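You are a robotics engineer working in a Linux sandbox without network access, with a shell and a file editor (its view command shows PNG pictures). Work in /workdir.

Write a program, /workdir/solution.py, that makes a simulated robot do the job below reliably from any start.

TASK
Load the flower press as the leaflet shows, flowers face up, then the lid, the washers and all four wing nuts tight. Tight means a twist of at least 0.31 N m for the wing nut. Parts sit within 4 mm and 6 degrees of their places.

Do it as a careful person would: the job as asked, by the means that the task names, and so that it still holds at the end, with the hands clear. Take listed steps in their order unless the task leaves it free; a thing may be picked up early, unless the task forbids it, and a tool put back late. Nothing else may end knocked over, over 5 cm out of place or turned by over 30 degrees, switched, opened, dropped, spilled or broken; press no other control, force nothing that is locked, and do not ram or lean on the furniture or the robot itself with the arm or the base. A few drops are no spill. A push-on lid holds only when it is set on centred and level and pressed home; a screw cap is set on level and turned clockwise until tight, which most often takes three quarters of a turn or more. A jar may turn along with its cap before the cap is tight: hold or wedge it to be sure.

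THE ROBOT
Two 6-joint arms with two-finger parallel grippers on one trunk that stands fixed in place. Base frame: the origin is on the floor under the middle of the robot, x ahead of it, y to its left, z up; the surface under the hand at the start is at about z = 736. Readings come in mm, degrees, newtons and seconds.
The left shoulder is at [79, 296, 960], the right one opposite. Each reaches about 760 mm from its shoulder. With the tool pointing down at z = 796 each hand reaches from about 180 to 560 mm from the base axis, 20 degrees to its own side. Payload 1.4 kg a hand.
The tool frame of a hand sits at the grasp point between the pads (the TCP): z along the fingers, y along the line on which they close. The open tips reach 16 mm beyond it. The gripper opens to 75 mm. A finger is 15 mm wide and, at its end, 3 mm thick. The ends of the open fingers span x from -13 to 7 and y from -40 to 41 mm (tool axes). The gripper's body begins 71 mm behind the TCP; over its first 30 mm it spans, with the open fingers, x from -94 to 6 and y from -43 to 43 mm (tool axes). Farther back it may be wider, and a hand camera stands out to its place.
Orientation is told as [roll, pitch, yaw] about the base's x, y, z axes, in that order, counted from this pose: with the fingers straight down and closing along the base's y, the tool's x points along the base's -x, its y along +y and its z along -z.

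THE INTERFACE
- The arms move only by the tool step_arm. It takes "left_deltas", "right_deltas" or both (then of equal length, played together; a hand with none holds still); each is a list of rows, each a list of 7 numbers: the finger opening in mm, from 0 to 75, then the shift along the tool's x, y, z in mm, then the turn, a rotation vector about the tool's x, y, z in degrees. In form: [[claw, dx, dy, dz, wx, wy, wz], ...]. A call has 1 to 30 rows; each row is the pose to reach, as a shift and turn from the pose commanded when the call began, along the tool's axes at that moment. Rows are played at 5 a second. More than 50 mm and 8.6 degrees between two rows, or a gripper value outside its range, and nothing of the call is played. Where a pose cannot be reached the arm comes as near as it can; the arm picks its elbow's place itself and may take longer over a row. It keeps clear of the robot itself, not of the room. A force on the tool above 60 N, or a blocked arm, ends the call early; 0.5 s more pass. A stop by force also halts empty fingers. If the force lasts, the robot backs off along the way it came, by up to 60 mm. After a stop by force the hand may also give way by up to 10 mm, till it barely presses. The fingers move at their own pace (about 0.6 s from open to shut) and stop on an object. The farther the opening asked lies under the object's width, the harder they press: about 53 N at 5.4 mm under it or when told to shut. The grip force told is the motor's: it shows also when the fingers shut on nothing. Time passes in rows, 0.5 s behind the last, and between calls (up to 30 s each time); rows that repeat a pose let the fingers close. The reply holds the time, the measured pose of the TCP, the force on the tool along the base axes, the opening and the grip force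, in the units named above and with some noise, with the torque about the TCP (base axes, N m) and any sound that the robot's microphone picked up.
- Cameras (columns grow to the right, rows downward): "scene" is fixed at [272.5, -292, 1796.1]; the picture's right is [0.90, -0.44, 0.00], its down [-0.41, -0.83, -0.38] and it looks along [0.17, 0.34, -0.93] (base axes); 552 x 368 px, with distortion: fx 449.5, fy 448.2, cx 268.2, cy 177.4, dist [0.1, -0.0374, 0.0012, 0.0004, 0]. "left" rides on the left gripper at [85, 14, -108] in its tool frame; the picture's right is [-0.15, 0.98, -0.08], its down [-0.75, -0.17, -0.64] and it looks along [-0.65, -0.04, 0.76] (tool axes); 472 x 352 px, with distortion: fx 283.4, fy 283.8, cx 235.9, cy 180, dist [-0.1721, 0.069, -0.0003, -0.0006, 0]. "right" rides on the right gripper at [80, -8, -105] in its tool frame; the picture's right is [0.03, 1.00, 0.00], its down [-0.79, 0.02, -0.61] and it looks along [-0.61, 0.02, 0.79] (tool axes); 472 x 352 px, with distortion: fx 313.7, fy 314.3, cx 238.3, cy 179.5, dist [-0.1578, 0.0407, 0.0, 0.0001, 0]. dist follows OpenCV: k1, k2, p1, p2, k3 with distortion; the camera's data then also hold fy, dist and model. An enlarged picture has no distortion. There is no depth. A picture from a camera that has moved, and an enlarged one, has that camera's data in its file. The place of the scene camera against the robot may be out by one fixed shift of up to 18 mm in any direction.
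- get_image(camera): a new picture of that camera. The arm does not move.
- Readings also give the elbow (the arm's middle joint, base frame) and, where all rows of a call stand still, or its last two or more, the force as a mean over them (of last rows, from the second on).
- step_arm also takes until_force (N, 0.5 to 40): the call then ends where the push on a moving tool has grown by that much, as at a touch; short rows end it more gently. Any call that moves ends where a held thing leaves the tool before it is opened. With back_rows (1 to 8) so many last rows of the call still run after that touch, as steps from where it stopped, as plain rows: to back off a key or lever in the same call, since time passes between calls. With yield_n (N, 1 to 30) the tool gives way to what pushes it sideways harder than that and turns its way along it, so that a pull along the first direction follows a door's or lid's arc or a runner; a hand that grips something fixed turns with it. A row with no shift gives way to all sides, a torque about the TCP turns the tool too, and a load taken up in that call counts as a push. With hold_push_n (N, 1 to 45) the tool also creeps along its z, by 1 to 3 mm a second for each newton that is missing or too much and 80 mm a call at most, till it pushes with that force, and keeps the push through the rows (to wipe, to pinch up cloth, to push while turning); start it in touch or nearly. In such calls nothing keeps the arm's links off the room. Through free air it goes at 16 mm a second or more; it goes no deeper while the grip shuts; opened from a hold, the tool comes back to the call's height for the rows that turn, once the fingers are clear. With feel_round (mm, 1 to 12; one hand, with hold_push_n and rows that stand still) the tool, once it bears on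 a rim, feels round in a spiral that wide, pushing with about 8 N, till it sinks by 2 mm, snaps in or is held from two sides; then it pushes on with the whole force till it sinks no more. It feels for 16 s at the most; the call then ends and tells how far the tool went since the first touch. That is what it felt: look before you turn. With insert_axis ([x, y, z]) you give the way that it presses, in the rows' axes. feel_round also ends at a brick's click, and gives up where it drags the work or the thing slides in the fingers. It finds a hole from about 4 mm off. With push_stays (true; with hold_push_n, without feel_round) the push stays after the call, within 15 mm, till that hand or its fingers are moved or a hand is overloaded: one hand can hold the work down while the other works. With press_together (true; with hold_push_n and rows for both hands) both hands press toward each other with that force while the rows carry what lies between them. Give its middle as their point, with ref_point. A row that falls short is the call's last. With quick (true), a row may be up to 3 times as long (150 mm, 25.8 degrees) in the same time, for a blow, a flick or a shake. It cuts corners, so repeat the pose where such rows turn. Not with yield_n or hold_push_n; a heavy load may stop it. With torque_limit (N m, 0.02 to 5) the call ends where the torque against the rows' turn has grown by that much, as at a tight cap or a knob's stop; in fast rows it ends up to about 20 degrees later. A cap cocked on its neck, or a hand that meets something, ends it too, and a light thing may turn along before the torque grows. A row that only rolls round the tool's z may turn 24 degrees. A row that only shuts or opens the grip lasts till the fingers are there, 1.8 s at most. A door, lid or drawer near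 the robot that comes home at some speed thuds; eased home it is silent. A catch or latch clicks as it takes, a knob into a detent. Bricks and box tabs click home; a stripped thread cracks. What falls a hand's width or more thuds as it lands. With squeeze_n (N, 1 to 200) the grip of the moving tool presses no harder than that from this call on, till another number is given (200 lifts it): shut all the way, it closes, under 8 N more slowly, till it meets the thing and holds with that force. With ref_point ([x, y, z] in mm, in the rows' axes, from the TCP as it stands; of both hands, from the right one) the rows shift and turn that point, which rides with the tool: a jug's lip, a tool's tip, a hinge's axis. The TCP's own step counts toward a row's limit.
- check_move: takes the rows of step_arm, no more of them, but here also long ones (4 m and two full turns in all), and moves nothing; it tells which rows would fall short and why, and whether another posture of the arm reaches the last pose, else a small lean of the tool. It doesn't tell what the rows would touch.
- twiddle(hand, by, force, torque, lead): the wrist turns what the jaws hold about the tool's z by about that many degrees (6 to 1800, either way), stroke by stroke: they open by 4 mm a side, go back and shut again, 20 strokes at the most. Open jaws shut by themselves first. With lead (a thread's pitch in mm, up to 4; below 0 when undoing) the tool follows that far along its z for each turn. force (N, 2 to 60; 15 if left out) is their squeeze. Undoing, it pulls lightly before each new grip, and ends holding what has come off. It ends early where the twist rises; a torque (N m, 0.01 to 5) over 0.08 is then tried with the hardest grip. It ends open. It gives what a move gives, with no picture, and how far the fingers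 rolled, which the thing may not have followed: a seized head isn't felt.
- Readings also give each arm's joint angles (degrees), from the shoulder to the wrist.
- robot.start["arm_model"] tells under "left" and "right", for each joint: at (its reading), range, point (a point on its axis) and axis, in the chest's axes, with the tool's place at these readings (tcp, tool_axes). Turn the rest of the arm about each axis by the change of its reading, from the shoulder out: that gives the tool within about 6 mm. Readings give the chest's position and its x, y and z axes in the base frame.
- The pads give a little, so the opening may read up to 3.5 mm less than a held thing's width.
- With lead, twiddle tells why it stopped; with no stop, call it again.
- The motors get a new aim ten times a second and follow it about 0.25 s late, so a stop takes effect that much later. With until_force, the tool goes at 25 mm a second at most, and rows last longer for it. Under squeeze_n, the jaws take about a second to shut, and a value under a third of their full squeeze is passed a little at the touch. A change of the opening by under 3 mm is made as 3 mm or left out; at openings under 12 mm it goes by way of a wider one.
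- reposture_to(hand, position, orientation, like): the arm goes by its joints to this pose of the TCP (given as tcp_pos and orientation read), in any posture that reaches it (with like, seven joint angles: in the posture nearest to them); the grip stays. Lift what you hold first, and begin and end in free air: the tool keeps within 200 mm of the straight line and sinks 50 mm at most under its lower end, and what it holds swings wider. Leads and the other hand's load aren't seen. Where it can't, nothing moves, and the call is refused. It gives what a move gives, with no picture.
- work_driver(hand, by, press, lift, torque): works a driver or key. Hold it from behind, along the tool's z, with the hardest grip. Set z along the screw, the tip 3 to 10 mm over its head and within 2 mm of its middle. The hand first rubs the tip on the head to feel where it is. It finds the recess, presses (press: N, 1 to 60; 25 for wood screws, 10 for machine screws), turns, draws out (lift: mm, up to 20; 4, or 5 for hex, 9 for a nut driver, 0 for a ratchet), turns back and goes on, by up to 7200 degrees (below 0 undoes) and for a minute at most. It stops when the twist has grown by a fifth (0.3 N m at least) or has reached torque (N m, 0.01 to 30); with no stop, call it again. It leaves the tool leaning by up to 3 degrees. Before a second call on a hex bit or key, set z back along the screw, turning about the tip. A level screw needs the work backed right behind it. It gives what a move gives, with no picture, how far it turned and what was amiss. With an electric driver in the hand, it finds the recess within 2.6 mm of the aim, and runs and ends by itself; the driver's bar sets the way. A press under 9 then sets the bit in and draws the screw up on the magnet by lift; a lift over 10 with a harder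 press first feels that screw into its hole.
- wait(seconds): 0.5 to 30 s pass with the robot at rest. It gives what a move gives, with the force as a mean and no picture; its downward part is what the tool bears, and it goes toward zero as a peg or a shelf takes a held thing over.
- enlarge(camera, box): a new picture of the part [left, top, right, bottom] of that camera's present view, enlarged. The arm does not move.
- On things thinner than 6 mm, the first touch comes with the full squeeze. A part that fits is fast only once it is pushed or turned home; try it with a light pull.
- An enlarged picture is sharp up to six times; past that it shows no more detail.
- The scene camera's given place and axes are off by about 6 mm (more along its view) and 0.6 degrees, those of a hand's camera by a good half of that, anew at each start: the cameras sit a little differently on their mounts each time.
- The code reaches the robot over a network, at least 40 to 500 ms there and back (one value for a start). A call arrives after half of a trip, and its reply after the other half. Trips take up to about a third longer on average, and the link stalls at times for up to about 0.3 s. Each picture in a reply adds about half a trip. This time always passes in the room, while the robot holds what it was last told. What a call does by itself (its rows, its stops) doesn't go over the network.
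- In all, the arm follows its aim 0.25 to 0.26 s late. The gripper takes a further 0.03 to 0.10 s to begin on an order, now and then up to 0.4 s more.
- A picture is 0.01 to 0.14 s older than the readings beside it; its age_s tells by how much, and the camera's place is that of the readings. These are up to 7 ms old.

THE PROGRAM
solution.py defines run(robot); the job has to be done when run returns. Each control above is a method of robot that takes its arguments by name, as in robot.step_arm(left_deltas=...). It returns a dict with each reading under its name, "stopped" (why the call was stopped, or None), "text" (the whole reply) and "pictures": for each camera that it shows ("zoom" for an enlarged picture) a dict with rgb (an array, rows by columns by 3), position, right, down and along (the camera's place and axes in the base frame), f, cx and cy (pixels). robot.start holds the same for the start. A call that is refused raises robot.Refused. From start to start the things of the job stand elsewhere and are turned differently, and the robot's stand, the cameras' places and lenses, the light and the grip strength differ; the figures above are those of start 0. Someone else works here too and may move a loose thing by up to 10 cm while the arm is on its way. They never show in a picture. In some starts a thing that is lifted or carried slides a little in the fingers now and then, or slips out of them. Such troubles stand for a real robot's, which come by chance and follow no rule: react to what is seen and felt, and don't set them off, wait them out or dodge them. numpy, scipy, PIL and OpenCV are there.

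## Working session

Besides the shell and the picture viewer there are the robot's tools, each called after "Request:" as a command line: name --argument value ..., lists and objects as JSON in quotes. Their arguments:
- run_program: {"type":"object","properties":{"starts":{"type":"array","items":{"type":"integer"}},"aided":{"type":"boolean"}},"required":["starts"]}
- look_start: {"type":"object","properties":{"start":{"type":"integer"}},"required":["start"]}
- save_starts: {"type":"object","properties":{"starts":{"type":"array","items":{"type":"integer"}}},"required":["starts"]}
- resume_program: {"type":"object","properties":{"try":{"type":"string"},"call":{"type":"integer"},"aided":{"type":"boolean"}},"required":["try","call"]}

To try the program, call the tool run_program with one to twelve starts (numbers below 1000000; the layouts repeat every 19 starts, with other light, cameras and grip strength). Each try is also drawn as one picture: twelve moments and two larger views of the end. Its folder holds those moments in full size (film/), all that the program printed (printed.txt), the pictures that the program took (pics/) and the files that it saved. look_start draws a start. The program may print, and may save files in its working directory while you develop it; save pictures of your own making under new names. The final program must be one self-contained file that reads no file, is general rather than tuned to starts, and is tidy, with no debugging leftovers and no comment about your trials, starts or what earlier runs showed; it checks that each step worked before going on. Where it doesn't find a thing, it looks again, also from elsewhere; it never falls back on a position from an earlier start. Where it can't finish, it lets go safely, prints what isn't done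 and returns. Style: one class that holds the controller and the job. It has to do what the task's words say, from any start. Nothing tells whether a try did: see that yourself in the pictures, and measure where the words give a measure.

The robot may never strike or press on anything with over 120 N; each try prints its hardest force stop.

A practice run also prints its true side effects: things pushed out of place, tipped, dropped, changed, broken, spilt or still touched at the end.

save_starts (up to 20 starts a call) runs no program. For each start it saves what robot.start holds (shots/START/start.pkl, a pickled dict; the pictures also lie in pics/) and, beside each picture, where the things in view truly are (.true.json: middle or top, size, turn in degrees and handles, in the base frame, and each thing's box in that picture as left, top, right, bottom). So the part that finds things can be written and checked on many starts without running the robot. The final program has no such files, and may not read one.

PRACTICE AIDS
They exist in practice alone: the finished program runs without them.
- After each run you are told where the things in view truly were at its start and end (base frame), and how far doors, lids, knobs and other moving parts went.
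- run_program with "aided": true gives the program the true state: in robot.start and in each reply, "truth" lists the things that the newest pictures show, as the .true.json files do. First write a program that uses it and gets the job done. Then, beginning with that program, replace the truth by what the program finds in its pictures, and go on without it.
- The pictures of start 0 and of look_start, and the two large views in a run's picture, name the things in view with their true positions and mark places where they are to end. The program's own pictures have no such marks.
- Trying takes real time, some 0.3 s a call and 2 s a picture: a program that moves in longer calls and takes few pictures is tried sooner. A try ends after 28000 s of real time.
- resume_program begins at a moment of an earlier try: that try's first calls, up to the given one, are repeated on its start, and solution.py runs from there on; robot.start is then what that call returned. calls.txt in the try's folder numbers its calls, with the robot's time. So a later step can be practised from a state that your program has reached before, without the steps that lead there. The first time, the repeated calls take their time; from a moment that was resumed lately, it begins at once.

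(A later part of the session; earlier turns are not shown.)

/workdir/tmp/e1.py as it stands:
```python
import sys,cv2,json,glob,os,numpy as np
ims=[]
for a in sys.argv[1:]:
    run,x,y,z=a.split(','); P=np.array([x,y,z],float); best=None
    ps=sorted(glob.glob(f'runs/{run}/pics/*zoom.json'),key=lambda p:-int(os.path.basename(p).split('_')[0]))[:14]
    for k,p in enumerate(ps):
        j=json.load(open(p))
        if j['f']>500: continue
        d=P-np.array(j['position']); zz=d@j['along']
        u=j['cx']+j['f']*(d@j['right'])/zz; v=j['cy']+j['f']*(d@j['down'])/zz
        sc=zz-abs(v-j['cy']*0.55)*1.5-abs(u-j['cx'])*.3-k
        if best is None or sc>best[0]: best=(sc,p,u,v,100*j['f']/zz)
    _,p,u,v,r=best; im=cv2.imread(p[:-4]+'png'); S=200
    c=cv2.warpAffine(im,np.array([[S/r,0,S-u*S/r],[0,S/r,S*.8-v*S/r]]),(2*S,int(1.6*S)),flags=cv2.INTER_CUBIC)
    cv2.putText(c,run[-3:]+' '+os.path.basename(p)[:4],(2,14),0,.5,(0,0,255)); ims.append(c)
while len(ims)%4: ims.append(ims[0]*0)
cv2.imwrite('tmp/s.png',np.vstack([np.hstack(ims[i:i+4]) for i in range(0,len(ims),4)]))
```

Request:
run_program --starts '[123,124,125,126,127,128,129,130,131,132,133,134]'

```text
start 123: the program ran to its end; ended at 3280 s after 1865 calls; force stops 0; side effects: none; picture: runs/055_start123/film.png
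truly, at the start (base frame, mm): flower press base middle [551.0, 95.0, 779.0], turned -169.0 degrees; spacer card middle [412.0, 228.0, 759.0], turned -87.0 degrees; daisy blotter middle [643.0, 247.0, 759.0], turned 93.0 degrees; spacer card middle [630.0, 392.0, 759.0], turned -95.0 degrees; fern blotter middle [490.0, 234.0, 759.0], turned -87.0 degrees; spacer card middle [482.0, 381.0, 759.0], turned -99.0 degrees; pansy blotter middle [556.0, 384.0, 759.0], turned -84.0 degrees; spacer card middle [568.0, 246.0, 759.0], turned 99.0 degrees; flower press lid middle [589.0, -135.0, 775.0], turned 157.0 degrees; thick washer middle [516.0, -124.0, 759.0], turned -79.0 degrees; thick washer middle [527.0, -176.0, 759.0], turned -79.0 degrees; thick washer middle [537.0, -224.0, 759.0], turned 99.0 degrees; thick washer middle [548.0, -276.0, 759.0], turned 78.0 degrees; wing nut middle [351.0, -30.0, 752.0], turned -4.0 degrees; wing nut middle [413.0, -287.0, 752.0], turned -100.0 degrees; wing nut middle [326.0, -179.0, 752.0], turned 27.0 degrees
truly, at the end (base frame, mm): flower press base middle [355.0, -2.0, 779.0], turned -101.0 degrees; spacer card middle [355.0, -2.0, 764.0], turned -100.0 degrees; daisy blotter middle [355.0, -2.0, 768.0], turned 80.0 degrees; spacer card middle [355.0, -2.0, 786.0], turned -100.0 degrees; fern blotter middle [355.0, -3.0, 775.0], turned 79.0 degrees; spacer card middle [354.0, -1.0, 772.0], turned 80.0 degrees; pansy blotter middle [355.0, -2.0, 783.0], turned 80.0 degrees; spacer card middle [356.0, -1.0, 779.0], turned 80.0 degrees; flower press lid middle [354.0, -1.0, 804.0], turned -100.0 degrees; thick washer middle [337.0, 51.0, 798.0], turned 155.0 degrees; thick washer middle [372.0, -55.0, 798.0], turned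 -159.0 degrees; thick washer middle [391.0, 42.0, 798.0], turned -32.0 degrees; thick washer middle [319.0, -45.0, 798.0], turned 133.0 degrees; wing nut middle [373.0, -56.0, 808.0], turned -167.0 degrees; wing nut middle [391.0, 41.0, 808.0], turned -113.0 degrees; wing nut middle [337.0, 51.0, 808.0], turned 66.0 degrees
The press is loaded and its four wing nuts are tight.

start 124: the program ran to its end; ended at 3225 s after 1778 calls; force stops 0; side effects: none; picture: runs/055_start124/film.png
truly, at the start (base frame, mm): flower press base middle [528.0, 14.0, 778.0], turned 104.0 degrees; spacer card middle [615.0, 334.0, 757.0], turned -89.0 degrees; daisy blotter middle [675.0, 176.0, 757.0], turned 75.0 degrees; spacer card middle [446.0, 204.0, 757.0], turned -107.0 degrees; pansy blotter middle [599.0, 193.0, 757.0], turned 81.0 degrees; spacer card middle [540.0, 346.0, 757.0], turned -98.0 degrees; fern blotter middle [694.0, 329.0, 757.0], turned 104.0 degrees; spacer card middle [523.0, 197.0, 757.0], turned 88.0 degrees; flower press lid middle [606.0, -173.0, 774.0], turned -52.0 degrees; thick washer middle [552.0, -204.0, 757.0], turned -80.0 degrees; thick washer middle [562.0, -260.0, 757.0], turned -80.0 degrees; thick washer middle [574.0, -322.0, 757.0], turned -79.0 degrees; wing nut middle [457.0, -170.0, 754.0], turned 93.0 degrees; wing nut middle [482.0, -242.0, 751.0], turned -167.0 degrees; wing nut middle [412.0, -313.0, 748.0], turned 78.0 degrees; wing nut middle [494.0, -320.0, 754.0], turned -58.0 degrees
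truly, at the end (base frame, mm): flower press base middle [364.0, -9.0, 778.0], turned 85.0 degrees; spacer card middle [364.0, -10.0, 786.0], turned -95.0 degrees; spacer card middle [364.0, -9.0, 763.0], turned 85.0 degrees; spacer card middle [364.0, -9.0, 778.0], turned 85.0 degrees; fern blotter middle [364.0, -9.0, 782.0], turned 85.0 degrees; spacer card middle [364.0, -9.0, 770.0], turned 85.0 degrees; flower press lid middle [363.0, -9.0, 804.0], turned -94.0 degrees; thick washer middle [388.0, -62.0, 798.0], turned 168.0 degrees; thick washer middle [331.0, -57.0, 798.0], turned 4.0 degrees; wing nut middle [340.0, 44.0, 808.0], turned 45.0 degrees; wing nut middle [331.0, -58.0, 808.0], turned -2.0 degrees; wing nut middle [396.0, 39.0, 808.0], turned 66.0 degrees; wing nut middle [388.0, -62.0, 808.0], turned 107.0 degrees; iron middle [344.0, 780.0, 958.0], turned -89.0 degrees; blotter tray middle [567.0, 271.0, 748.0], turned -96.0 degrees; wing nut tray middle [568.0, -230.0, 749.0], turned -80.0 degrees
The press is loaded and its four wing nuts are tight.

start 125: the program ran to its end; ended at 2965 s after 1800 calls; force stops 0; side effects: none; picture: runs/055_start125/film.png
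truly, at the start (base frame, mm): flower press base middle [498.0, 190.0, 780.0], turned -157.0 degrees; spacer card middle [351.0, 377.0, 762.0], turned -85.0 degrees; daisy blotter middle [427.0, 523.0, 762.0], turned 91.0 degrees; spacer card middle [584.0, 384.0, 762.0], turned 83.0 degrees; pansy blotter middle [579.0, 521.0, 762.0], turned -94.0 degrees; spacer card middle [433.0, 377.0, 762.0], turned 100.0 degrees; fern blotter middle [505.0, 526.0, 762.0], turned 94.0 degrees; spacer card middle [510.0, 381.0, 762.0], turned 91.0 degrees; flower press lid middle [571.0, -53.0, 777.0], turned 62.0 degrees; thick washer middle [527.0, 3.0, 761.0], turned 86.0 degrees; thick washer middle [522.0, -50.0, 761.0], turned 82.0 degrees; thick washer middle [522.0, -109.0, 761.0], turned 75.0 degrees; thick washer middle [520.0, -161.0, 761.0], turned 80.0 degrees; wing nut middle [435.0, -10.0, 758.0], turned -112.0 degrees; wing nut middle [469.0, -233.0, 754.0], turned 81.0 degrees; wing nut middle [328.0, -192.0, 754.0], turned 24.0 degrees
truly, at the end (base frame, mm): flower press base middle [348.0, 1.0, 780.0], turned -87.0 degrees; spacer card middle [347.0, 2.0, 766.0], turned 93.0 degrees; daisy blotter middle [348.0, 2.0, 769.0], turned -88.0 degrees; spacer card middle [348.0, 1.0, 788.0], turned 92.0 degrees; pansy blotter middle [347.0, 0.0, 777.0], turned -88.0 degrees; spacer card middle [348.0, 1.0, 773.0], turned 92.0 degrees; fern blotter middle [348.0, 2.0, 784.0], turned -88.0 degrees; spacer card middle [348.0, 2.0, 780.0], turned -87.0 degrees; flower press lid middle [347.0, 2.0, 805.0], turned 93.0 degrees; thick washer middle [323.0, -48.0, 799.0], turned -123.0 degrees; thick washer middle [377.0, -46.0, 799.0], turned -134.0 degrees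; wing nut middle [377.0, -46.0, 809.0], turned -115.0 degrees; wing nut middle [323.0, -49.0, 809.0], turned 55.0 degrees; wing nut middle [318.0, 48.0, 809.0], turned 13.0 degrees; wing nut middle [372.0, 51.0, 809.0], turned -16.0 degrees; blotter tray middle [464.0, 451.0, 753.0], turned -89.0 degrees
The press is loaded and its four wing nuts are tight.

start 126: the program ran to its end; ended at 2593 s after 1266 calls; force stops 0; side effects: fp nut0 on the floor; picture: runs/055_start126/film.png
truly, at the start (base frame, mm): flower press base middle [525.0, 169.0, 776.0], turned 153.0 degrees; spacer card middle [441.0, 357.0, 755.0], turned 101.0 degrees; daisy blotter middle [649.0, 492.0, 755.0], turned 90.0 degrees; spacer card middle [658.0, 352.0, 755.0], turned -75.0 degrees; pansy blotter middle [513.0, 353.0, 755.0], turned 94.0 degrees; spacer card middle [508.0, 497.0, 755.0], turned -83.0 degrees; fern blotter middle [579.0, 355.0, 755.0], turned 93.0 degrees; spacer card middle [583.0, 495.0, 755.0], turned -91.0 degrees; flower press lid middle [586.0, -76.0, 770.0], turned -117.0 degrees; thick washer middle [525.0, -1.0, 753.0], turned 89.0 degrees; thick washer middle [523.0, -57.0, 753.0], turned 100.0 degrees; thick washer middle [529.0, -179.0, 753.0], turned -83.0 degrees; wing nut middle [367.0, 35.0, 747.0], turned 135.0 degrees; wing nut middle [394.0, -138.0, 747.0], turned 43.0 degrees; wing nut middle [290.0, -215.0, 747.0], turned 103.0 degrees; wing nut middle [438.0, -191.0, 751.0], turned -21.0 degrees
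truly, at the end (base frame, mm): flower press base middle [334.0, 63.0, 776.0], turned -125.0 degrees; spacer card middle [335.0, 63.0, 760.0], turned -125.0 degrees; daisy blotter middle [335.0, 63.0, 764.0], turned -125.0 degrees; spacer card middle [334.0, 62.0, 784.0], turned 55.0 degrees; pansy blotter middle [333.0, 63.0, 772.0], turned -125.0 degrees; spacer card middle [335.0, 63.0, 768.0], turned 55.0 degrees; fern blotter middle [333.0, 64.0, 780.0], turned -125.0 degrees; spacer card middle [335.0, 63.0, 776.0], turned 55.0 degrees; flower press lid middle [334.0, 63.0, 803.0], turned -125.0 degrees; thick washer middle [341.0, 123.0, 797.0], turned 128.0 degrees; thick washer middle [328.0, 3.0, 797.0], turned 171.0 degrees; thick washer middle [388.0, 89.0, 797.0], turned -42.0 degrees; wing nut middle [-226.0, -1274.0, 7.0], turned 137.0 degrees; wing nut middle [280.0, 37.0, 814.0], turned -48.0 degrees; wing nut middle [328.0, 3.0, 814.0], turned 130.0 degrees; wing nut middle [340.0, 123.0, 814.0], turned -50.0 degrees
Stopped because no nut could be found. Not done: tightening the wing nuts.

start 127: the program ran to its end; ended at 2682 s after 1835 calls; force stops 0; side effects: none; picture: runs/055_start127/film.png
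truly, at the start (base frame, mm): flower press base middle [511.0, 89.0, 772.0], turned 7.0 degrees; spacer card middle [414.0, 277.0, 755.0], turned -93.0 degrees; daisy blotter middle [513.0, 404.0, 755.0], turned -104.0 degrees; spacer card middle [640.0, 246.0, 755.0], turned -83.0 degrees; pansy blotter middle [590.0, 399.0, 755.0], turned -106.0 degrees; spacer card middle [565.0, 254.0, 755.0], turned 84.0 degrees; fern blotter middle [485.0, 266.0, 755.0], turned -87.0 degrees; spacer card middle [665.0, 385.0, 755.0], turned 80.0 degrees; flower press lid middle [550.0, -118.0, 768.0], turned -109.0 degrees; thick washer middle [496.0, -78.0, 753.0], turned -88.0 degrees; thick washer middle [492.0, -134.0, 754.0], turned -93.0 degrees; thick washer middle [489.0, -191.0, 753.0], turned -85.0 degrees; thick washer middle [485.0, -252.0, 753.0], turned -93.0 degrees; wing nut middle [329.0, -101.0, 744.0], turned -2.0 degrees; wing nut middle [283.0, -141.0, 744.0], turned 35.0 degrees; wing nut middle [302.0, -249.0, 744.0], turned 44.0 degrees
truly, at the end (base frame, mm): flower press base middle [340.0, 39.0, 772.0], turned 76.0 degrees; spacer card middle [341.0, 39.0, 758.0], turned -103.0 degrees; daisy blotter middle [339.0, 41.0, 762.0], turned 76.0 degrees; spacer card middle [341.0, 40.0, 773.0], turned -104.0 degrees; pansy blotter middle [341.0, 39.0, 769.0], turned 76.0 degrees; spacer card middle [339.0, 40.0, 766.0], turned -104.0 degrees; fern blotter middle [339.0, 40.0, 777.0], turned 76.0 degrees; spacer card middle [341.0, 40.0, 780.0], turned 76.0 degrees; flower press lid middle [340.0, 40.0, 798.0], turned -103.0 degrees; thick washer middle [377.0, 80.0, 792.0], turned 130.0 degrees; wing nut middle [377.0, 80.0, 801.0], turned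 -147.0 degrees; wing nut middle [325.0, 92.0, 801.0], turned -127.0 degrees; blotter tray middle [536.0, 332.0, 746.0], turned -99.0 degrees; iron middle [357.0, 842.0, 949.0], turned -94.0 degrees; wing nut tray middle [501.0, -163.0, 745.0], turned -94.0 degrees
The press is loaded and its four wing nuts are tight.

start 128: the program ran to its end; ended at 2909 s after 1930 calls; force stops 0; side effects: none; picture: runs/055_start128/film.png
truly, at the start (base frame, mm): flower press base middle [491.0, -81.0, 776.0], turned 169.0 degrees; spacer card middle [395.0, 129.0, 755.0], turned -87.0 degrees; daisy blotter middle [475.0, 138.0, 755.0], turned -79.0 degrees; spacer card middle [637.0, 151.0, 755.0], turned 101.0 degrees; fern blotter middle [560.0, 148.0, 755.0], turned 101.0 degrees; spacer card middle [464.0, 286.0, 755.0], turned -93.0 degrees; pansy blotter middle [545.0, 297.0, 755.0], turned -82.0 degrees; spacer card middle [629.0, 302.0, 755.0], turned 95.0 degrees; flower press lid middle [636.0, -293.0, 771.0], turned 15.0 degrees; thick washer middle [578.0, -224.0, 754.0], turned 101.0 degrees; thick washer middle [605.0, -387.0, 754.0], turned -87.0 degrees; wing nut middle [434.0, -235.0, 745.0], turned 56.0 degrees; wing nut middle [387.0, -386.0, 746.0], turned -87.0 degrees; wing nut middle [456.0, -288.0, 745.0], turned -124.0 degrees; wing nut middle [563.0, -378.0, 752.0], turned -62.0 degrees; blotter tray middle [512.0, 214.0, 746.0], turned -84.0 degrees
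truly, at the end (base frame, mm): flower press base middle [371.0, -9.0, 776.0], turned -84.0 degrees; spacer card middle [370.0, -9.0, 761.0], turned -84.0 degrees; daisy blotter middle [370.0, -8.0, 765.0], turned -84.0 degrees; spacer card middle [371.0, -9.0, 784.0], turned 96.0 degrees; fern blotter middle [371.0, -9.0, 772.0], turned -84.0 degrees; spacer card middle [371.0, -9.0, 768.0], turned 96.0 degrees; pansy blotter middle [371.0, -10.0, 780.0], turned -84.0 degrees; spacer card middle [371.0, -8.0, 776.0], turned -83.0 degrees; flower press lid middle [372.0, -9.0, 802.0], turned 96.0 degrees; thick washer middle [405.0, -56.0, 796.0], turned 17.0 degrees; thick washer middle [394.0, 44.0, 796.0], turned -150.0 degrees; wing nut middle [348.0, -63.0, 806.0], turned -175.0 degrees; wing nut middle [394.0, 44.0, 806.0], turned -5.0 degrees; iron middle [267.0, 690.0, 959.0], turned -84.0 degrees; blotter tray middle [535.0, 237.0, 746.0], turned -77.0 degrees; wing nut tray middle [601.0, -301.0, 746.0], turned -80.0 degrees
truly, parts that move: iron heat dial turns from 0 (shut) to 270 (open) degrees: 0 at the start, 0 to 0 on the way, 0 at the end
The press is loaded and its four wing nuts are tight.

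start 129: the program ran to its end; ended at 2812 s after 1827 calls; force stops 0; side effects: none; picture: runs/055_start129/film.png
truly, at the start (base frame, mm): flower press base middle [547.0, 93.0, 770.0], turned -109.0 degrees; spacer card middle [511.0, 290.0, 750.0], turned 81.0 degrees; daisy blotter middle [518.0, 435.0, 750.0], turned -101.0 degrees; spacer card middle [665.0, 282.0, 750.0], turned 98.0 degrees; fern blotter middle [440.0, 295.0, 750.0], turned 80.0 degrees; spacer card middle [666.0, 424.0, 750.0], turned 78.0 degrees; pansy blotter middle [584.0, 289.0, 750.0], turned 93.0 degrees; spacer card middle [590.0, 429.0, 750.0], turned 86.0 degrees; flower press lid middle [646.0, -157.0, 764.0], turned -80.0 degrees; thick washer middle [564.0, -62.0, 749.0], turned 85.0 degrees; thick washer middle [556.0, -115.0, 749.0], turned 83.0 degrees; thick washer middle [545.0, -178.0, 749.0], turned -97.0 degrees; thick washer middle [536.0, -231.0, 749.0], turned -105.0 degrees; wing nut middle [363.0, -35.0, 743.0], turned 131.0 degrees; wing nut middle [387.0, -292.0, 743.0], turned -121.0 degrees; wing nut middle [475.0, -145.0, 747.0], turned 52.0 degrees
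truly, at the end (base frame, mm): flower press base middle [367.0, -10.0, 770.0], turned -100.0 degrees; spacer card middle [366.0, -10.0, 755.0], turned -101.0 degrees; daisy blotter middle [366.0, -9.0, 759.0], turned 79.0 degrees; spacer card middle [367.0, -10.0, 778.0], turned -101.0 degrees; fern blotter middle [367.0, -10.0, 766.0], turned 79.0 degrees; spacer card middle [367.0, -10.0, 770.0], turned -101.0 degrees; pansy blotter middle [367.0, -10.0, 774.0], turned 79.0 degrees; spacer card middle [367.0, -9.0, 763.0], turned -101.0 degrees; flower press lid middle [367.0, -10.0, 796.0], turned -99.0 degrees; thick washer middle [330.0, -54.0, 790.0], turned 167.0 degrees; thick washer middle [403.0, 34.0, 790.0], turned -16.0 degrees; thick washer middle [386.0, -64.0, 790.0], turned -15.0 degrees; wing nut middle [348.0, 45.0, 800.0], turned -160.0 degrees; wing nut middle [386.0, -64.0, 800.0], turned 92.0 degrees; wing nut middle [330.0, -54.0, 800.0], turned 83.0 degrees; wing nut middle [403.0, 35.0, 800.0], turned -162.0 degrees
The press is loaded and its four wing nuts are tight.

start 130: the program ran to its end; ended at 3352 s after 1879 calls; force stops 0; side effects: none; picture: runs/055_start130/film.png
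truly, at the start (base frame, mm): flower press base middle [545.0, 149.0, 784.0], turned 101.0 degrees; spacer card middle [570.0, 506.0, 765.0], turned 118.0 degrees; daisy blotter middle [472.0, 316.0, 765.0], turned -71.0 degrees; spacer card middle [621.0, 365.0, 765.0], turned -68.0 degrees; fern blotter middle [429.0, 458.0, 765.0], turned -75.0 degrees; spacer card middle [502.0, 483.0, 765.0], turned 112.0 degrees; pansy blotter middle [397.0, 294.0, 765.0], turned -79.0 degrees; spacer card middle [543.0, 341.0, 765.0], turned -78.0 degrees; flower press lid middle [622.0, -92.0, 779.0], turned -179.0 degrees; thick washer middle [525.0, -22.0, 764.0], turned -91.0 degrees; thick washer middle [525.0, -78.0, 764.0], turned -82.0 degrees; thick washer middle [526.0, -135.0, 764.0], turned -91.0 degrees; thick washer middle [526.0, -193.0, 764.0], turned -93.0 degrees; wing nut middle [375.0, -44.0, 758.0], turned -142.0 degrees; wing nut middle [388.0, -130.0, 758.0], turned 94.0 degrees; wing nut middle [444.0, -94.0, 762.0], turned 91.0 degrees
truly, at the end (base frame, mm): flower press base middle [358.0, -5.0, 784.0], turned 80.0 degrees; spacer card middle [359.0, -6.0, 785.0], turned -100.0 degrees; daisy blotter middle [359.0, -6.0, 774.0], turned -100.0 degrees; spacer card middle [358.0, -5.0, 792.0], turned -100.0 degrees; fern blotter middle [358.0, -5.0, 781.0], turned -100.0 degrees; spacer card middle [358.0, -5.0, 770.0], turned -100.0 degrees; pansy blotter middle [358.0, -6.0, 788.0], turned -100.0 degrees; spacer card middle [358.0, -5.0, 777.0], turned -100.0 degrees; flower press lid middle [358.0, -6.0, 810.0], turned -100.0 degrees; thick washer middle [376.0, -58.0, 804.0], turned -17.0 degrees; thick washer middle [322.0, -49.0,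 804.0], turned 148.0 degrees; wing nut middle [340.0, 48.0, 814.0], turned 0.0 degrees; wing nut middle [376.0, -59.0, 814.0], turned -86.0 degrees; wing nut middle [322.0, -49.0, 814.0], turned 164.0 degrees; wing nut middle [394.0, 38.0, 814.0], turned -49.0 degrees; blotter tray middle [478.0, 397.0, 756.0], turned -72.0 degrees
The press is loaded and its four wing nuts are tight.

start 131: the program ran to its end; ended at 3740 s after 2290 calls; force stops 0; side effects: none; picture: runs/055_start131/film.png
truly, at the start (base frame, mm): flower press base middle [513.0, 104.0, 783.0], turned -160.0 degrees; spacer card middle [609.0, 407.0, 764.0], turned -103.0 degrees; daisy blotter middle [446.0, 304.0, 764.0], turned -101.0 degrees; spacer card middle [655.0, 258.0, 764.0], turned 82.0 degrees; fern blotter middle [536.0, 424.0, 764.0], turned -108.0 degrees; spacer card middle [508.0, 290.0, 764.0], turned -95.0 degrees; pansy blotter middle [582.0, 281.0, 764.0], turned 69.0 degrees; spacer card middle [674.0, 392.0, 764.0], turned -106.0 degrees; flower press lid middle [560.0, -125.0, 780.0], turned 34.0 degrees; thick washer middle [533.0, -49.0, 764.0], turned 60.0 degrees; thick washer middle [515.0, -99.0, 764.0], turned -96.0 degrees; thick washer middle [481.0, -199.0, 764.0], turned -102.0 degrees; wing nut middle [357.0, -41.0, 754.0], turned -90.0 degrees; wing nut middle [315.0, -260.0, 754.0], turned -91.0 degrees; wing nut middle [355.0, -91.0, 754.0], turned 123.0 degrees; wing nut middle [406.0, -159.0, 761.0], turned -134.0 degrees
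truly, at the end (base frame, mm): flower press base middle [365.0, 22.0, 783.0], turned -101.0 degrees; spacer card middle [365.0, 22.0, 776.0], turned 79.0 degrees; daisy blotter middle [366.0, 22.0, 772.0], turned 78.0 degrees; fern blotter middle [366.0, 22.0, 779.0], turned 78.0 degrees; pansy blotter middle [365.0, 22.0, 787.0], turned 78.0 degrees; spacer card middle [366.0, 23.0, 790.0], turned 78.0 degrees; flower press lid middle [365.0, 23.0, 808.0], turned 79.0 degrees; thick washer middle [330.0, -20.0, 802.0], turned -143.0 degrees; wing nut middle [329.0, -20.0, 812.0], turned 46.0 degrees; blotter tray middle [559.0, 349.0, 755.0], turned -101.0 degrees; wing nut tray middle [515.0, -129.0, 756.0], turned -109.0 degrees
The press is loaded and its four wing nuts are tight.

start 132: the program ran to its end; ended at 2732 s after 1789 calls; force stops 0; side effects: none; picture: runs/055_start132/film.png
truly, at the start (base frame, mm): flower press base middle [517.0, 114.0, 782.0], turned -98.0 degrees; spacer card middle [425.0, 285.0, 763.0], turned 96.0 degrees; daisy blotter middle [476.0, 429.0, 763.0], turned 98.0 degrees; spacer card middle [630.0, 313.0, 763.0], turned 101.0 degrees; fern blotter middle [566.0, 303.0, 763.0], turned -80.0 degrees; spacer card middle [487.0, 293.0, 763.0], turned -81.0 degrees; pansy blotter middle [542.0, 435.0, 763.0], turned -82.0 degrees; spacer card middle [611.0, 446.0, 763.0], turned 102.0 degrees; flower press lid middle [563.0, -76.0, 777.0], turned 59.0 degrees; thick washer middle [514.0, -27.0, 761.0], turned -95.0 degrees; thick washer middle [512.0, -146.0, 761.0], turned -77.0 degrees; thick washer middle [513.0, -198.0, 761.0], turned -81.0 degrees; wing nut middle [354.0, -18.0,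 755.0], turned -144.0 degrees; wing nut middle [437.0, -102.0, 759.0], turned 109.0 degrees; wing nut middle [422.0, -253.0, 755.0], turned 177.0 degrees; wing nut middle [430.0, -188.0, 759.0], turned 117.0 degrees
truly, at the end (base frame, mm): flower press base middle [348.0, -11.0, 782.0], turned -101.0 degrees; spacer card middle [349.0, -11.0, 768.0], turned 79.0 degrees; daisy blotter middle [348.0, -10.0, 771.0], turned -101.0 degrees; spacer card middle [348.0, -11.0, 790.0], turned -102.0 degrees; fern blotter middle [348.0, -11.0, 779.0], turned -101.0 degrees; spacer card middle [349.0, -11.0, 775.0], turned -101.0 degrees; pansy blotter middle [349.0, -12.0, 786.0], turned -101.0 degrees; spacer card middle [348.0, -11.0, 782.0], turned -101.0 degrees; flower press lid middle [348.0, -11.0, 808.0], turned 79.0 degrees; thick washer middle [365.0, -65.0, 802.0], turned 5.0 degrees; thick washer middle [312.0, -54.0, 801.0], turned 61.0 degrees; wing nut middle [331.0, 43.0, 812.0], turned 4.0 degrees; wing nut middle [311.0, -54.0, 811.0], turned 69.0 degrees; wing nut middle [385.0, 32.0, 812.0], turned 64.0 degrees; wing nut middle [366.0, -65.0, 812.0], turned 142.0 degrees; blotter tray middle [515.0, 363.0, 754.0], turned -82.0 degrees
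The press is loaded and its four wing nuts are tight.

start 133: the program ran to its end; ended at 3605 s after 1958 calls; force stops 0; side effects: none; picture: runs/055_start133/film.png
truly, at the start (base frame, mm): flower press base middle [547.0, 99.0, 772.0], turned 51.0 degrees; spacer card middle [609.0, 291.0, 751.0], turned -102.0 degrees; daisy blotter middle [679.0, 271.0, 751.0], turned 69.0 degrees; spacer card middle [457.0, 327.0, 751.0], turned 71.0 degrees; pansy blotter middle [636.0, 433.0, 751.0], turned -86.0 degrees; spacer card middle [560.0, 447.0, 751.0], turned 87.0 degrees; fern blotter middle [717.0, 417.0, 751.0], turned 83.0 degrees; spacer card middle [534.0, 310.0, 751.0], turned -102.0 degrees; flower press lid middle [602.0, -122.0, 767.0], turned -94.0 degrees; thick washer middle [534.0, -56.0, 752.0], turned -92.0 degrees; thick washer middle [532.0, -107.0, 752.0], turned 79.0 degrees; thick washer middle [529.0, -166.0, 752.0], turned -96.0 degrees; thick washer middle [525.0, -224.0, 752.0], turned -68.0 degrees; wing nut middle [404.0, -6.0, 742.0], turned 14.0 degrees; wing nut middle [450.0, -288.0, 741.0], turned 86.0 degrees; wing nut middle [388.0, -200.0, 742.0], turned -60.0 degrees
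truly, at the end (base frame, mm): flower press base middle [342.0, -11.0, 772.0], turned 88.0 degrees; spacer card middle [342.0, -12.0, 781.0], turned 87.0 degrees; daisy blotter middle [341.0, -11.0, 761.0], turned -92.0 degrees; spacer card middle [342.0, -11.0, 757.0], turned -92.0 degrees; pansy blotter middle [341.0, -11.0, 769.0], turned -93.0 degrees; spacer card middle [343.0, -11.0, 773.0], turned -93.0 degrees; fern blotter middle [342.0, -12.0, 777.0], turned -93.0 degrees; spacer card middle [342.0, -11.0, 765.0], turned 88.0 degrees; flower press lid middle [342.0, -12.0, 799.0], turned -91.0 degrees; thick washer middle [311.0, -62.0, 793.0], turned 69.0 degrees; thick washer middle [372.0, 39.0, 793.0], turned 141.0 degrees; thick washer middle [369.0, -64.0, 793.0], turned -75.0 degrees; wing nut middle [369.0, -64.0, 803.0], turned 142.0 degrees; wing nut middle [373.0, 39.0, 803.0], turned -126.0 degrees; wing nut middle [311.0, -62.0, 803.0], turned 113.0 degrees; wing nut middle [315.0, 41.0, 803.0], turned -145.0 degrees
The press is loaded and its four wing nuts are tight.

start 134: the program ran to its end; ended at 2701 s after 1820 calls; force stops 0; side effects: none; picture: runs/055_start134/film.png
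truly, at the start (base frame, mm): flower press base middle [532.0, 10.0, 779.0], turned 71.0 degrees; spacer card middle [418.0, 201.0, 761.0], turned 89.0 degrees; daisy blotter middle [564.0, 184.0, 761.0], turned 84.0 degrees; spacer card middle [639.0, 179.0, 761.0], turned 81.0 degrees; pansy blotter middle [505.0, 333.0, 761.0], turned -80.0 degrees; spacer card middle [492.0, 185.0, 761.0], turned 83.0 degrees; fern blotter middle [660.0, 317.0, 761.0], turned -108.0 degrees; spacer card middle [582.0, 323.0, 761.0], turned 80.0 degrees; flower press lid middle [537.0, -191.0, 777.0], turned -175.0 degrees; thick washer middle [526.0, -264.0, 760.0], turned 104.0 degrees; thick washer middle [540.0, -315.0, 760.0], turned 107.0 degrees; wing nut middle [414.0, -185.0, 757.0], turned -9.0 degrees; wing nut middle [413.0, -219.0, 757.0], turned 76.0 degrees; wing nut middle [394.0, -299.0, 753.0], turned -128.0 degrees; wing nut middle [474.0, -358.0, 757.0], turned 167.0 degrees; wing nut tray middle [530.0, -233.0, 752.0], turned -74.0 degrees
truly, at the end (base frame, mm): flower press base middle [368.0, -17.0, 779.0], turned 73.0 degrees; spacer card middle [369.0, -17.0, 765.0], turned 73.0 degrees; daisy blotter middle [369.0, -16.0, 768.0], turned 73.0 degrees; pansy blotter middle [369.0, -17.0, 776.0], turned 73.0 degrees; spacer card middle [367.0, -16.0, 772.0], turned 73.0 degrees; fern blotter middle [368.0, -16.0, 783.0], turned 73.0 degrees; spacer card middle [367.0, -16.0, 779.0], turned -107.0 degrees; flower press lid middle [368.0, -17.0, 804.0], turned -107.0 degrees; thick washer middle [381.0, -71.0, 798.0], turned -159.0 degrees; thick washer middle [328.0, -55.0, 798.0], turned -82.0 degrees; wing nut middle [380.0, -71.0, 808.0],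 turned 75.0 degrees; wing nut middle [408.0, 22.0, 808.0], turned -176.0 degrees; wing nut middle [356.0, 38.0, 808.0], turned 34.0 degrees; wing nut middle [328.0, -55.0, 808.0], turned 2.0 degrees; iron middle [283.0, 756.0, 958.0], turned -88.0 degrees; blotter tray middle [532.0, 261.0, 752.0], turned -96.0 degrees
The press is loaded and its four wing nuts are tight.
```

```bash
cd /workdir; python3 tmp/k2.py 055_start126 055_start131 | cut -c1-1200; cat tmp/j1.py tmp/j2.py tmp/k2.py | head -70; python3 tmp/e1.py 055_start123,355,-2,800 055_start124,364,-9,800 055_start125,348,1,800 055_start126,334,63,800 055_start127,340,39,795 055_start128,371,-9,800 055_start129,367,-10,792 055_start130,358,-5,805 055_start131,365,22,805 055_start132,348,-11,803 055_start133,342,-11,795 055_start134,368,-17,800
```

```text
055_start126 stops [] i4 L4 S6@229 L5 i1 S11@266 i11 H1 L3 p2 H2 H2 H1 L5 H7 L6 H2 L5 H7 L6 H2 L5 H4 L9 H2 L5 H7 L6 H2 L5 H4 L9 H2 L5 H4 L9 H2 L5 H4 L9 H2 L4 S6@712 L5 L4 L9 H2 S11@773 i4 H1 L5 H11 L5 H9 L5 H9 L5 H13 L5 H13 L1 i1 L5 H11 S11@1077 i3 H1 i4 L5 H9 S11@1158 i2 H1 i4 S33@1199 i4 S22@1277 i5
055_start131 stops [898, 899, 1124, 1125] S6@223 L5 i2 L5 i1 H1 L3 p2 H2 H3 L5 H13 L3 H2 L5 H13 L3 H2 L5 H7 L6 H2 L5 H10 L6 H2 L5 H10 L3 H2 L5 p2 L5 H7 L6 H2 L5 H10 L3 H2 L4 S6@735 H1 L4 H1 p2 H1 L3 H1 H4 H8 S11@826 i4 H1 L5 H9 L5 H9 L5 H11 L5 H9 L5 H11 L6 i2 L5 H11 L5 i1 L5 i1 L5 i1 L5 i1 L5 i1 L5 i1 L5 i1 L6 i1 L5 i2 L5 H9 L5 i1 L5 i1 L5 i1 L5 i1 L5 i1 L6 i1 L5 i1 L6 i1 L5 i2 L5 H15 H2 H24 H2 H24 H48@1925 H4 p2 H2 H4 H2 H4 H2 H2 H4 H2 H2 H4 H6 H2
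import sys,glob,json,os,numpy as np
run=sys.argv[1]; a,b=int(sys.argv[2]),int(sys.argv[3]); st=int(sys.argv[4]) if len(sys.argv)>4 else 1
calls=[l.split() for l in open(f'/workdir/runs/{run}/calls.txt') if 'enlarge' in l]
pics=sorted(glob.glob(f'/workdir/runs/{run}/pics/*zoom.json'),key=lambda p:int(os.path.basename(p).split('_')[0]))
last=None
for c,p in zip(calls,pics):
    n=int(os.path.basename(p).split('_')[0]); t=float(c[1])
    if a<=t<=b:
        j=json.load(open(p)); pos=np.array(j['position']); al=np.array(j['along'])
        spot=pos+al*(750-pos[2])/al[2]
        if last is None or np.linalg.norm(pos-last)>st: print(n,c[0],int(t),pos.round().astype(int),spot[:2].round().astype(int),int(j['f']),end=' | ')
        last=pos
import sys,cv2,numpy as np
run=sys.argv[1]; ns=[int(x) for x in sys.argv[2].split(',')]; cols=int(sys.argv[3]); w=int(sys.argv[4]) if len(sys.argv)>4 else 400
ims=[]
for n in ns:
    im=cv2.imread(f'/workdir/runs/{run}/pics/{n:03d}_zoom.png')
    if im is None: im=np.zeros((30,40,3),np.uint8)
    im=cv2.resize(im,(w,w*3//4),interpolation=cv2.INTER_AREA); cv2.putText(im,str(n),(2,14),0,.5,(0,0,255)); ims.append(im)
while len(ims)%cols: ims.append(ims[0]*0)
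cv2.imwrite('/workdir/tmp/s.png',np.vstack([np.hstack(ims[i:i+cols]) for i in range(0,len(ims),cols)]))
import sys,glob,json,os,numpy as np
for run in sys.argv[1:]:
    L=[l.split() for l in open(f'/workdir/runs/{run}/calls.txt')]
    calls=[l for l in L if l[3]=='enlarge']
    stops=[int(float(a[1])) for a,b in zip(L[8:],L[9:]) if a[3]==b[3]=='reposture_to']
    pics=sorted(glob.glob(f'/workdir/runs/{run}/pics/*zoom.json'),key=lambda p:int(os.path.basename(p).split('_')[0]))
    ev=[]
    for c,p in zip(calls,pics):
        j=json.load(open(p)); pos=np.array(j['position']); t=float(c[1])
        if t<330: continue
        k=('S' if j['f']<300 else 'p' if j['f']<700 else 'i') if pos[2]>1020 else 'L' if pos[2]<925 else 'H' if pos[2]<1000 else None
        if not k: continue
        if ev and ev[-1][0]==k and (k in 'Spi' or np.linalg.norm(pos-ev[-1][3])<60): ev[-1][1]+=1; ev[-1][3]=pos
        else: ev.append([k,1,int(t),pos,os.path.basename(p).split('_')[0]])
    print(run,'stops',stops,' '.join(f'{k}{n}'+(f'@{f}' if (k=='H' and n>30) or k=='S' else '') for k,n,t,_,f in ev))
```

View /workdir/tmp/s.png

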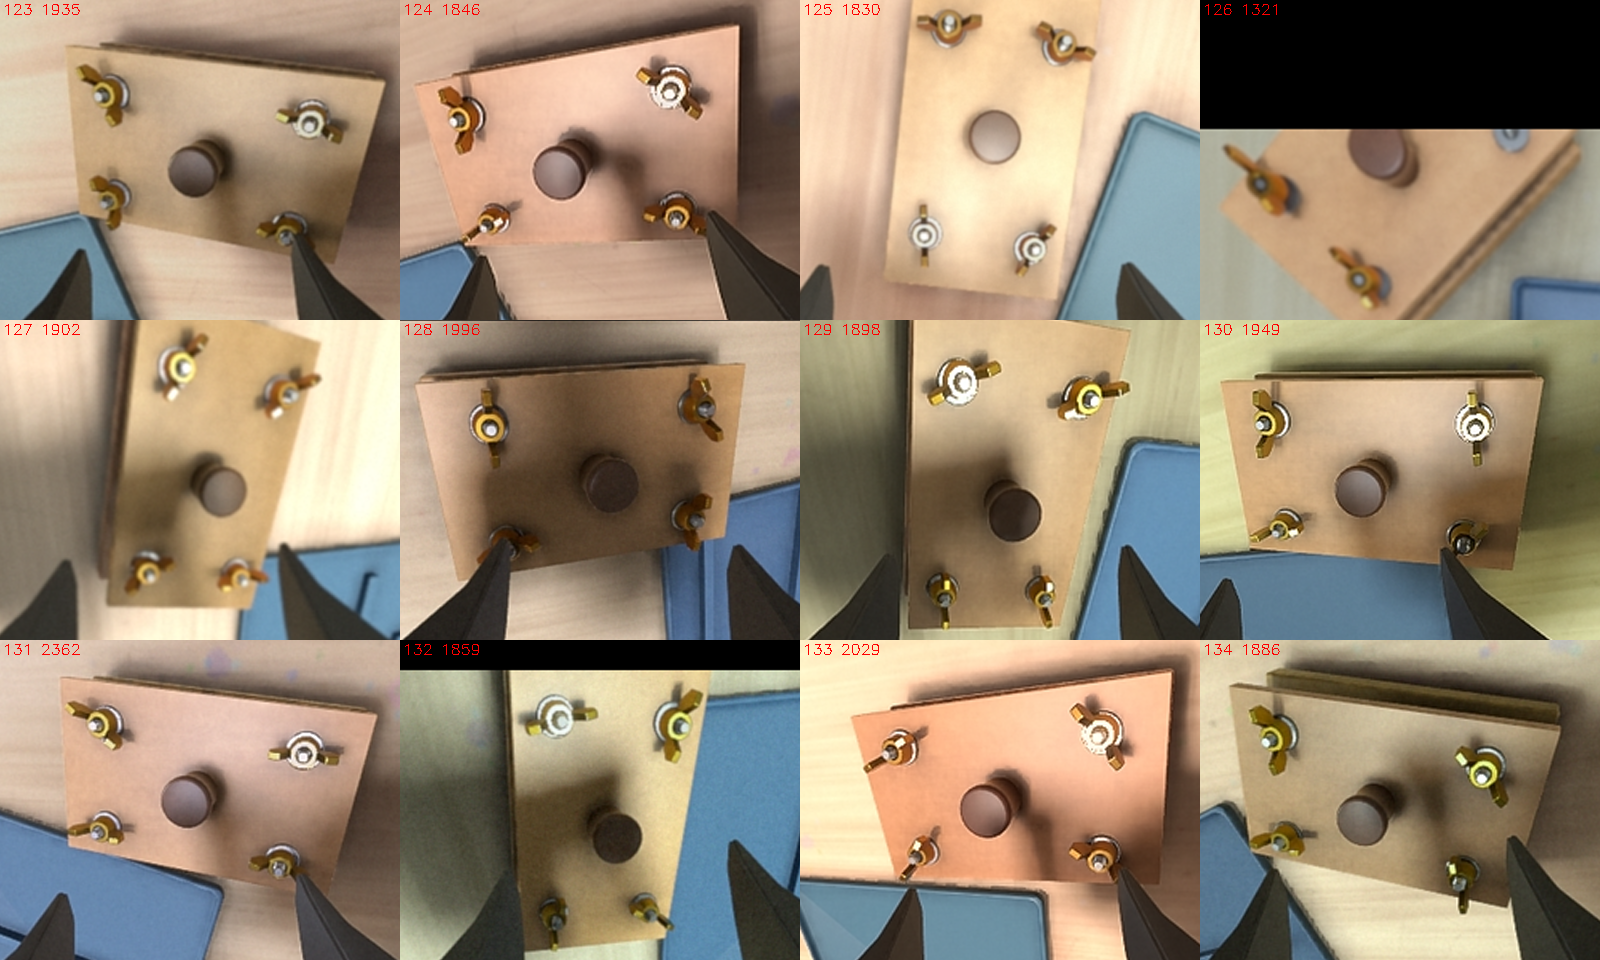

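View /workdir/runs/055_start126/film.png

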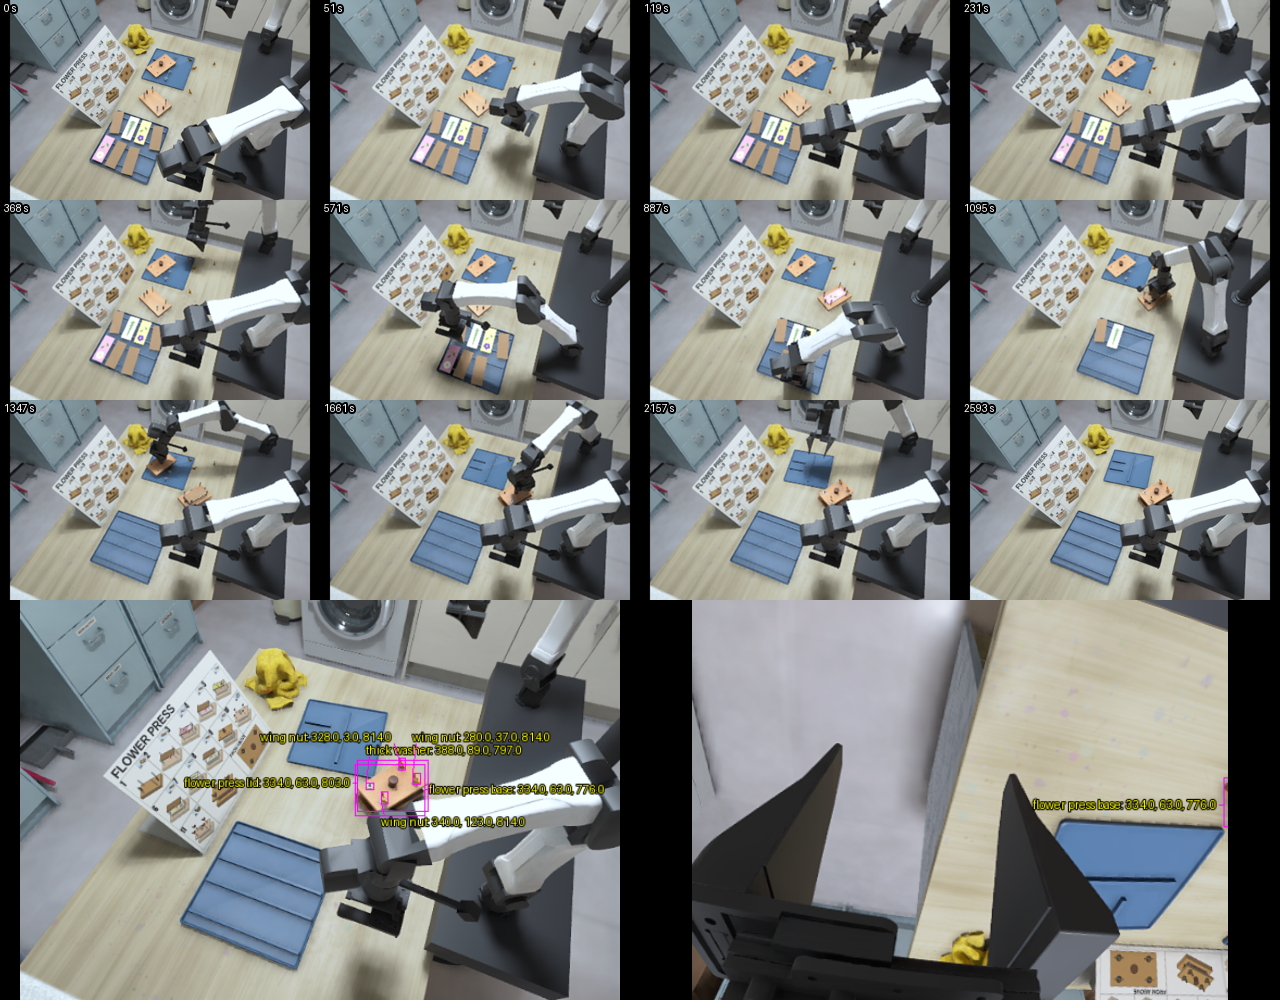

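```bash
cd /workdir && python3 tmp/j1.py 055_start126 400 560 8; echo; python3 tmp/j1.py 055_start126 1880 2050 25
```

```text
223 188 402 [400 414 868] [412 495] 230 | 229 193 420 [ 413  520 1072] [374 448] 230 | 231 195 423 [ 415  430 1072] [373 359] 230 | 233 197 426 [ 415  341 1073] [370 268] 230 | 235 199 429 [ 381  256 1077] [368 181] 230 | 238 201 434 [ 355  188 1080] [380 247] 230 | 240 203 438 [ 356   99 1082] [380 155] 230 | 244 207 450 [310  80 913] [408  17] 1007 | 246 209 454 [314  79 880] [393  28] 1317 | 254 216 465 [314  77 902] [404  18] 1195 | 261 222 483 [ 364 -373 1034] [ 327 -301] 1015 | 263 224 487 [ 234 -368 1016] [ 424 -358] 1107 | 266 227 496 [ 367  519 1072] [330 446] 230 | 268 229 499 [ 369  430 1074] [329 359] 230 | 270 231 502 [ 371  341 1073] [326 268] 230 | 272 233 506 [ 371  252 1075] [325 180] 230 | 275 235 511 [ 311  187 1082] [337 246] 230 | 277 237 514 [ 312   97 1084] [336 153] 230 | 280 240 523 [ 317  -10 1079] [374 -65] 254 | 282 242 527 [ 317 -100 1079] [ 359 -169] 254 | 284 244 530 [ 317 -194 1076] [ 357 -265] 254 | 286 246 534 [ 317 -288 1075] [ 358 -361] 254 | 288 248 537 [ 318 -383 1076] [ 359 -458] 254 | 291 250 542 [ 445 -430 1033] [ 407 -359] 1024 | 293 252 546 [ 317 -416 1014] [ 503 -416] 1107 | 295 254 554 [ 260 -432 1034] [ 223 -361] 1025 | 297 256 558 [ 150 -385 1017] [ 314 -418] 1072 | 
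1045 981 1882 [ 377 -191  876] [ 474 -195] 1065 | 1050 986 1892 [282 159 967] [404  66] 254 | 1073 1009 1927 [289 165 977] [416  68] 254 | 1077 1013 1938 [ 528  521 1073] [491 447] 230 | 1079 1015 1941 [ 530  431 1073] [489 359] 230 | 1082 1017 1944 [ 497  337 1074] [488 270] 230 | 1084 1019 1949 [ 469  280 1081] [495 339] 230 | 1086 1021 1952 [ 470  187 1082] [495 243] 230 | 1088 1023 1956 [ 471   97 1081] [496 155] 230 | 1091 1026 1964 [ 474   -2 1078] [515 -70] 254 | 1093 1028 1968 [ 480 -101 1078] [ 522 -171] 254 | 1095 1030 1971 [ 478 -196 1076] [ 519 -267] 254 | 1097 1032 1974 [ 477 -290 1077] [ 518 -364] 254 | 1099 1034 1978 [ 443 -378 1073] [ 520 -461] 254 | 1101 1036 1983 [ 328  -75 1041] [ 365 -135] 1027 | 1103 1038 1987 [ 263 -164 1008] [430 -43] 1095 | 1105 1040 1993 [ 419 -439 1033] [ 382 -368] 1025 | 1107 1042 1996 [ 294 -419 1015] [ 476 -423] 1095 | 1109 1044 2003 [ 575 -421 1032] [ 568 -360] 1016 | 1111 1046 2007 [ 423 -415  985] [ 681 -415] 1230 | 1114 1049 2018 [ 294   87 1101] [318 149] 1007 | 1116 1051 2022 [ 240  180 1070] [417  41] 1031 | 1118 1053 2044 [ 330   64 1099] [355 123] 997 | 1121 1055 2048 [ 276  154 1070] [453  18] 1031 | 
```

```bash
cd /workdir && python3 tmp/j2.py 055_start126 244,252,254,261,263,284,286,288 4 400; sed -n 214,226p runs/055_start126/calls.txt; ls runs/055_start126/pics | sed -n '/^25[0-9]_/p' | tr '\n' ' '
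```

```text
214 461.4 s enlarge
215 464.5 s step_arm
216 465.0 s enlarge
217 471.3 s step_arm
218 473.9 s step_arm
219 476.0 s step_arm
220 478.8 s step_arm
221 482.7 s step_arm
222 483.3 s enlarge
223 486.6 s step_arm
224 487.1 s enlarge
225 492.5 s step_arm
226 495.6 s step_arm
252_zoom.json 252_zoom.png 254_zoom.json 254_zoom.png 
```

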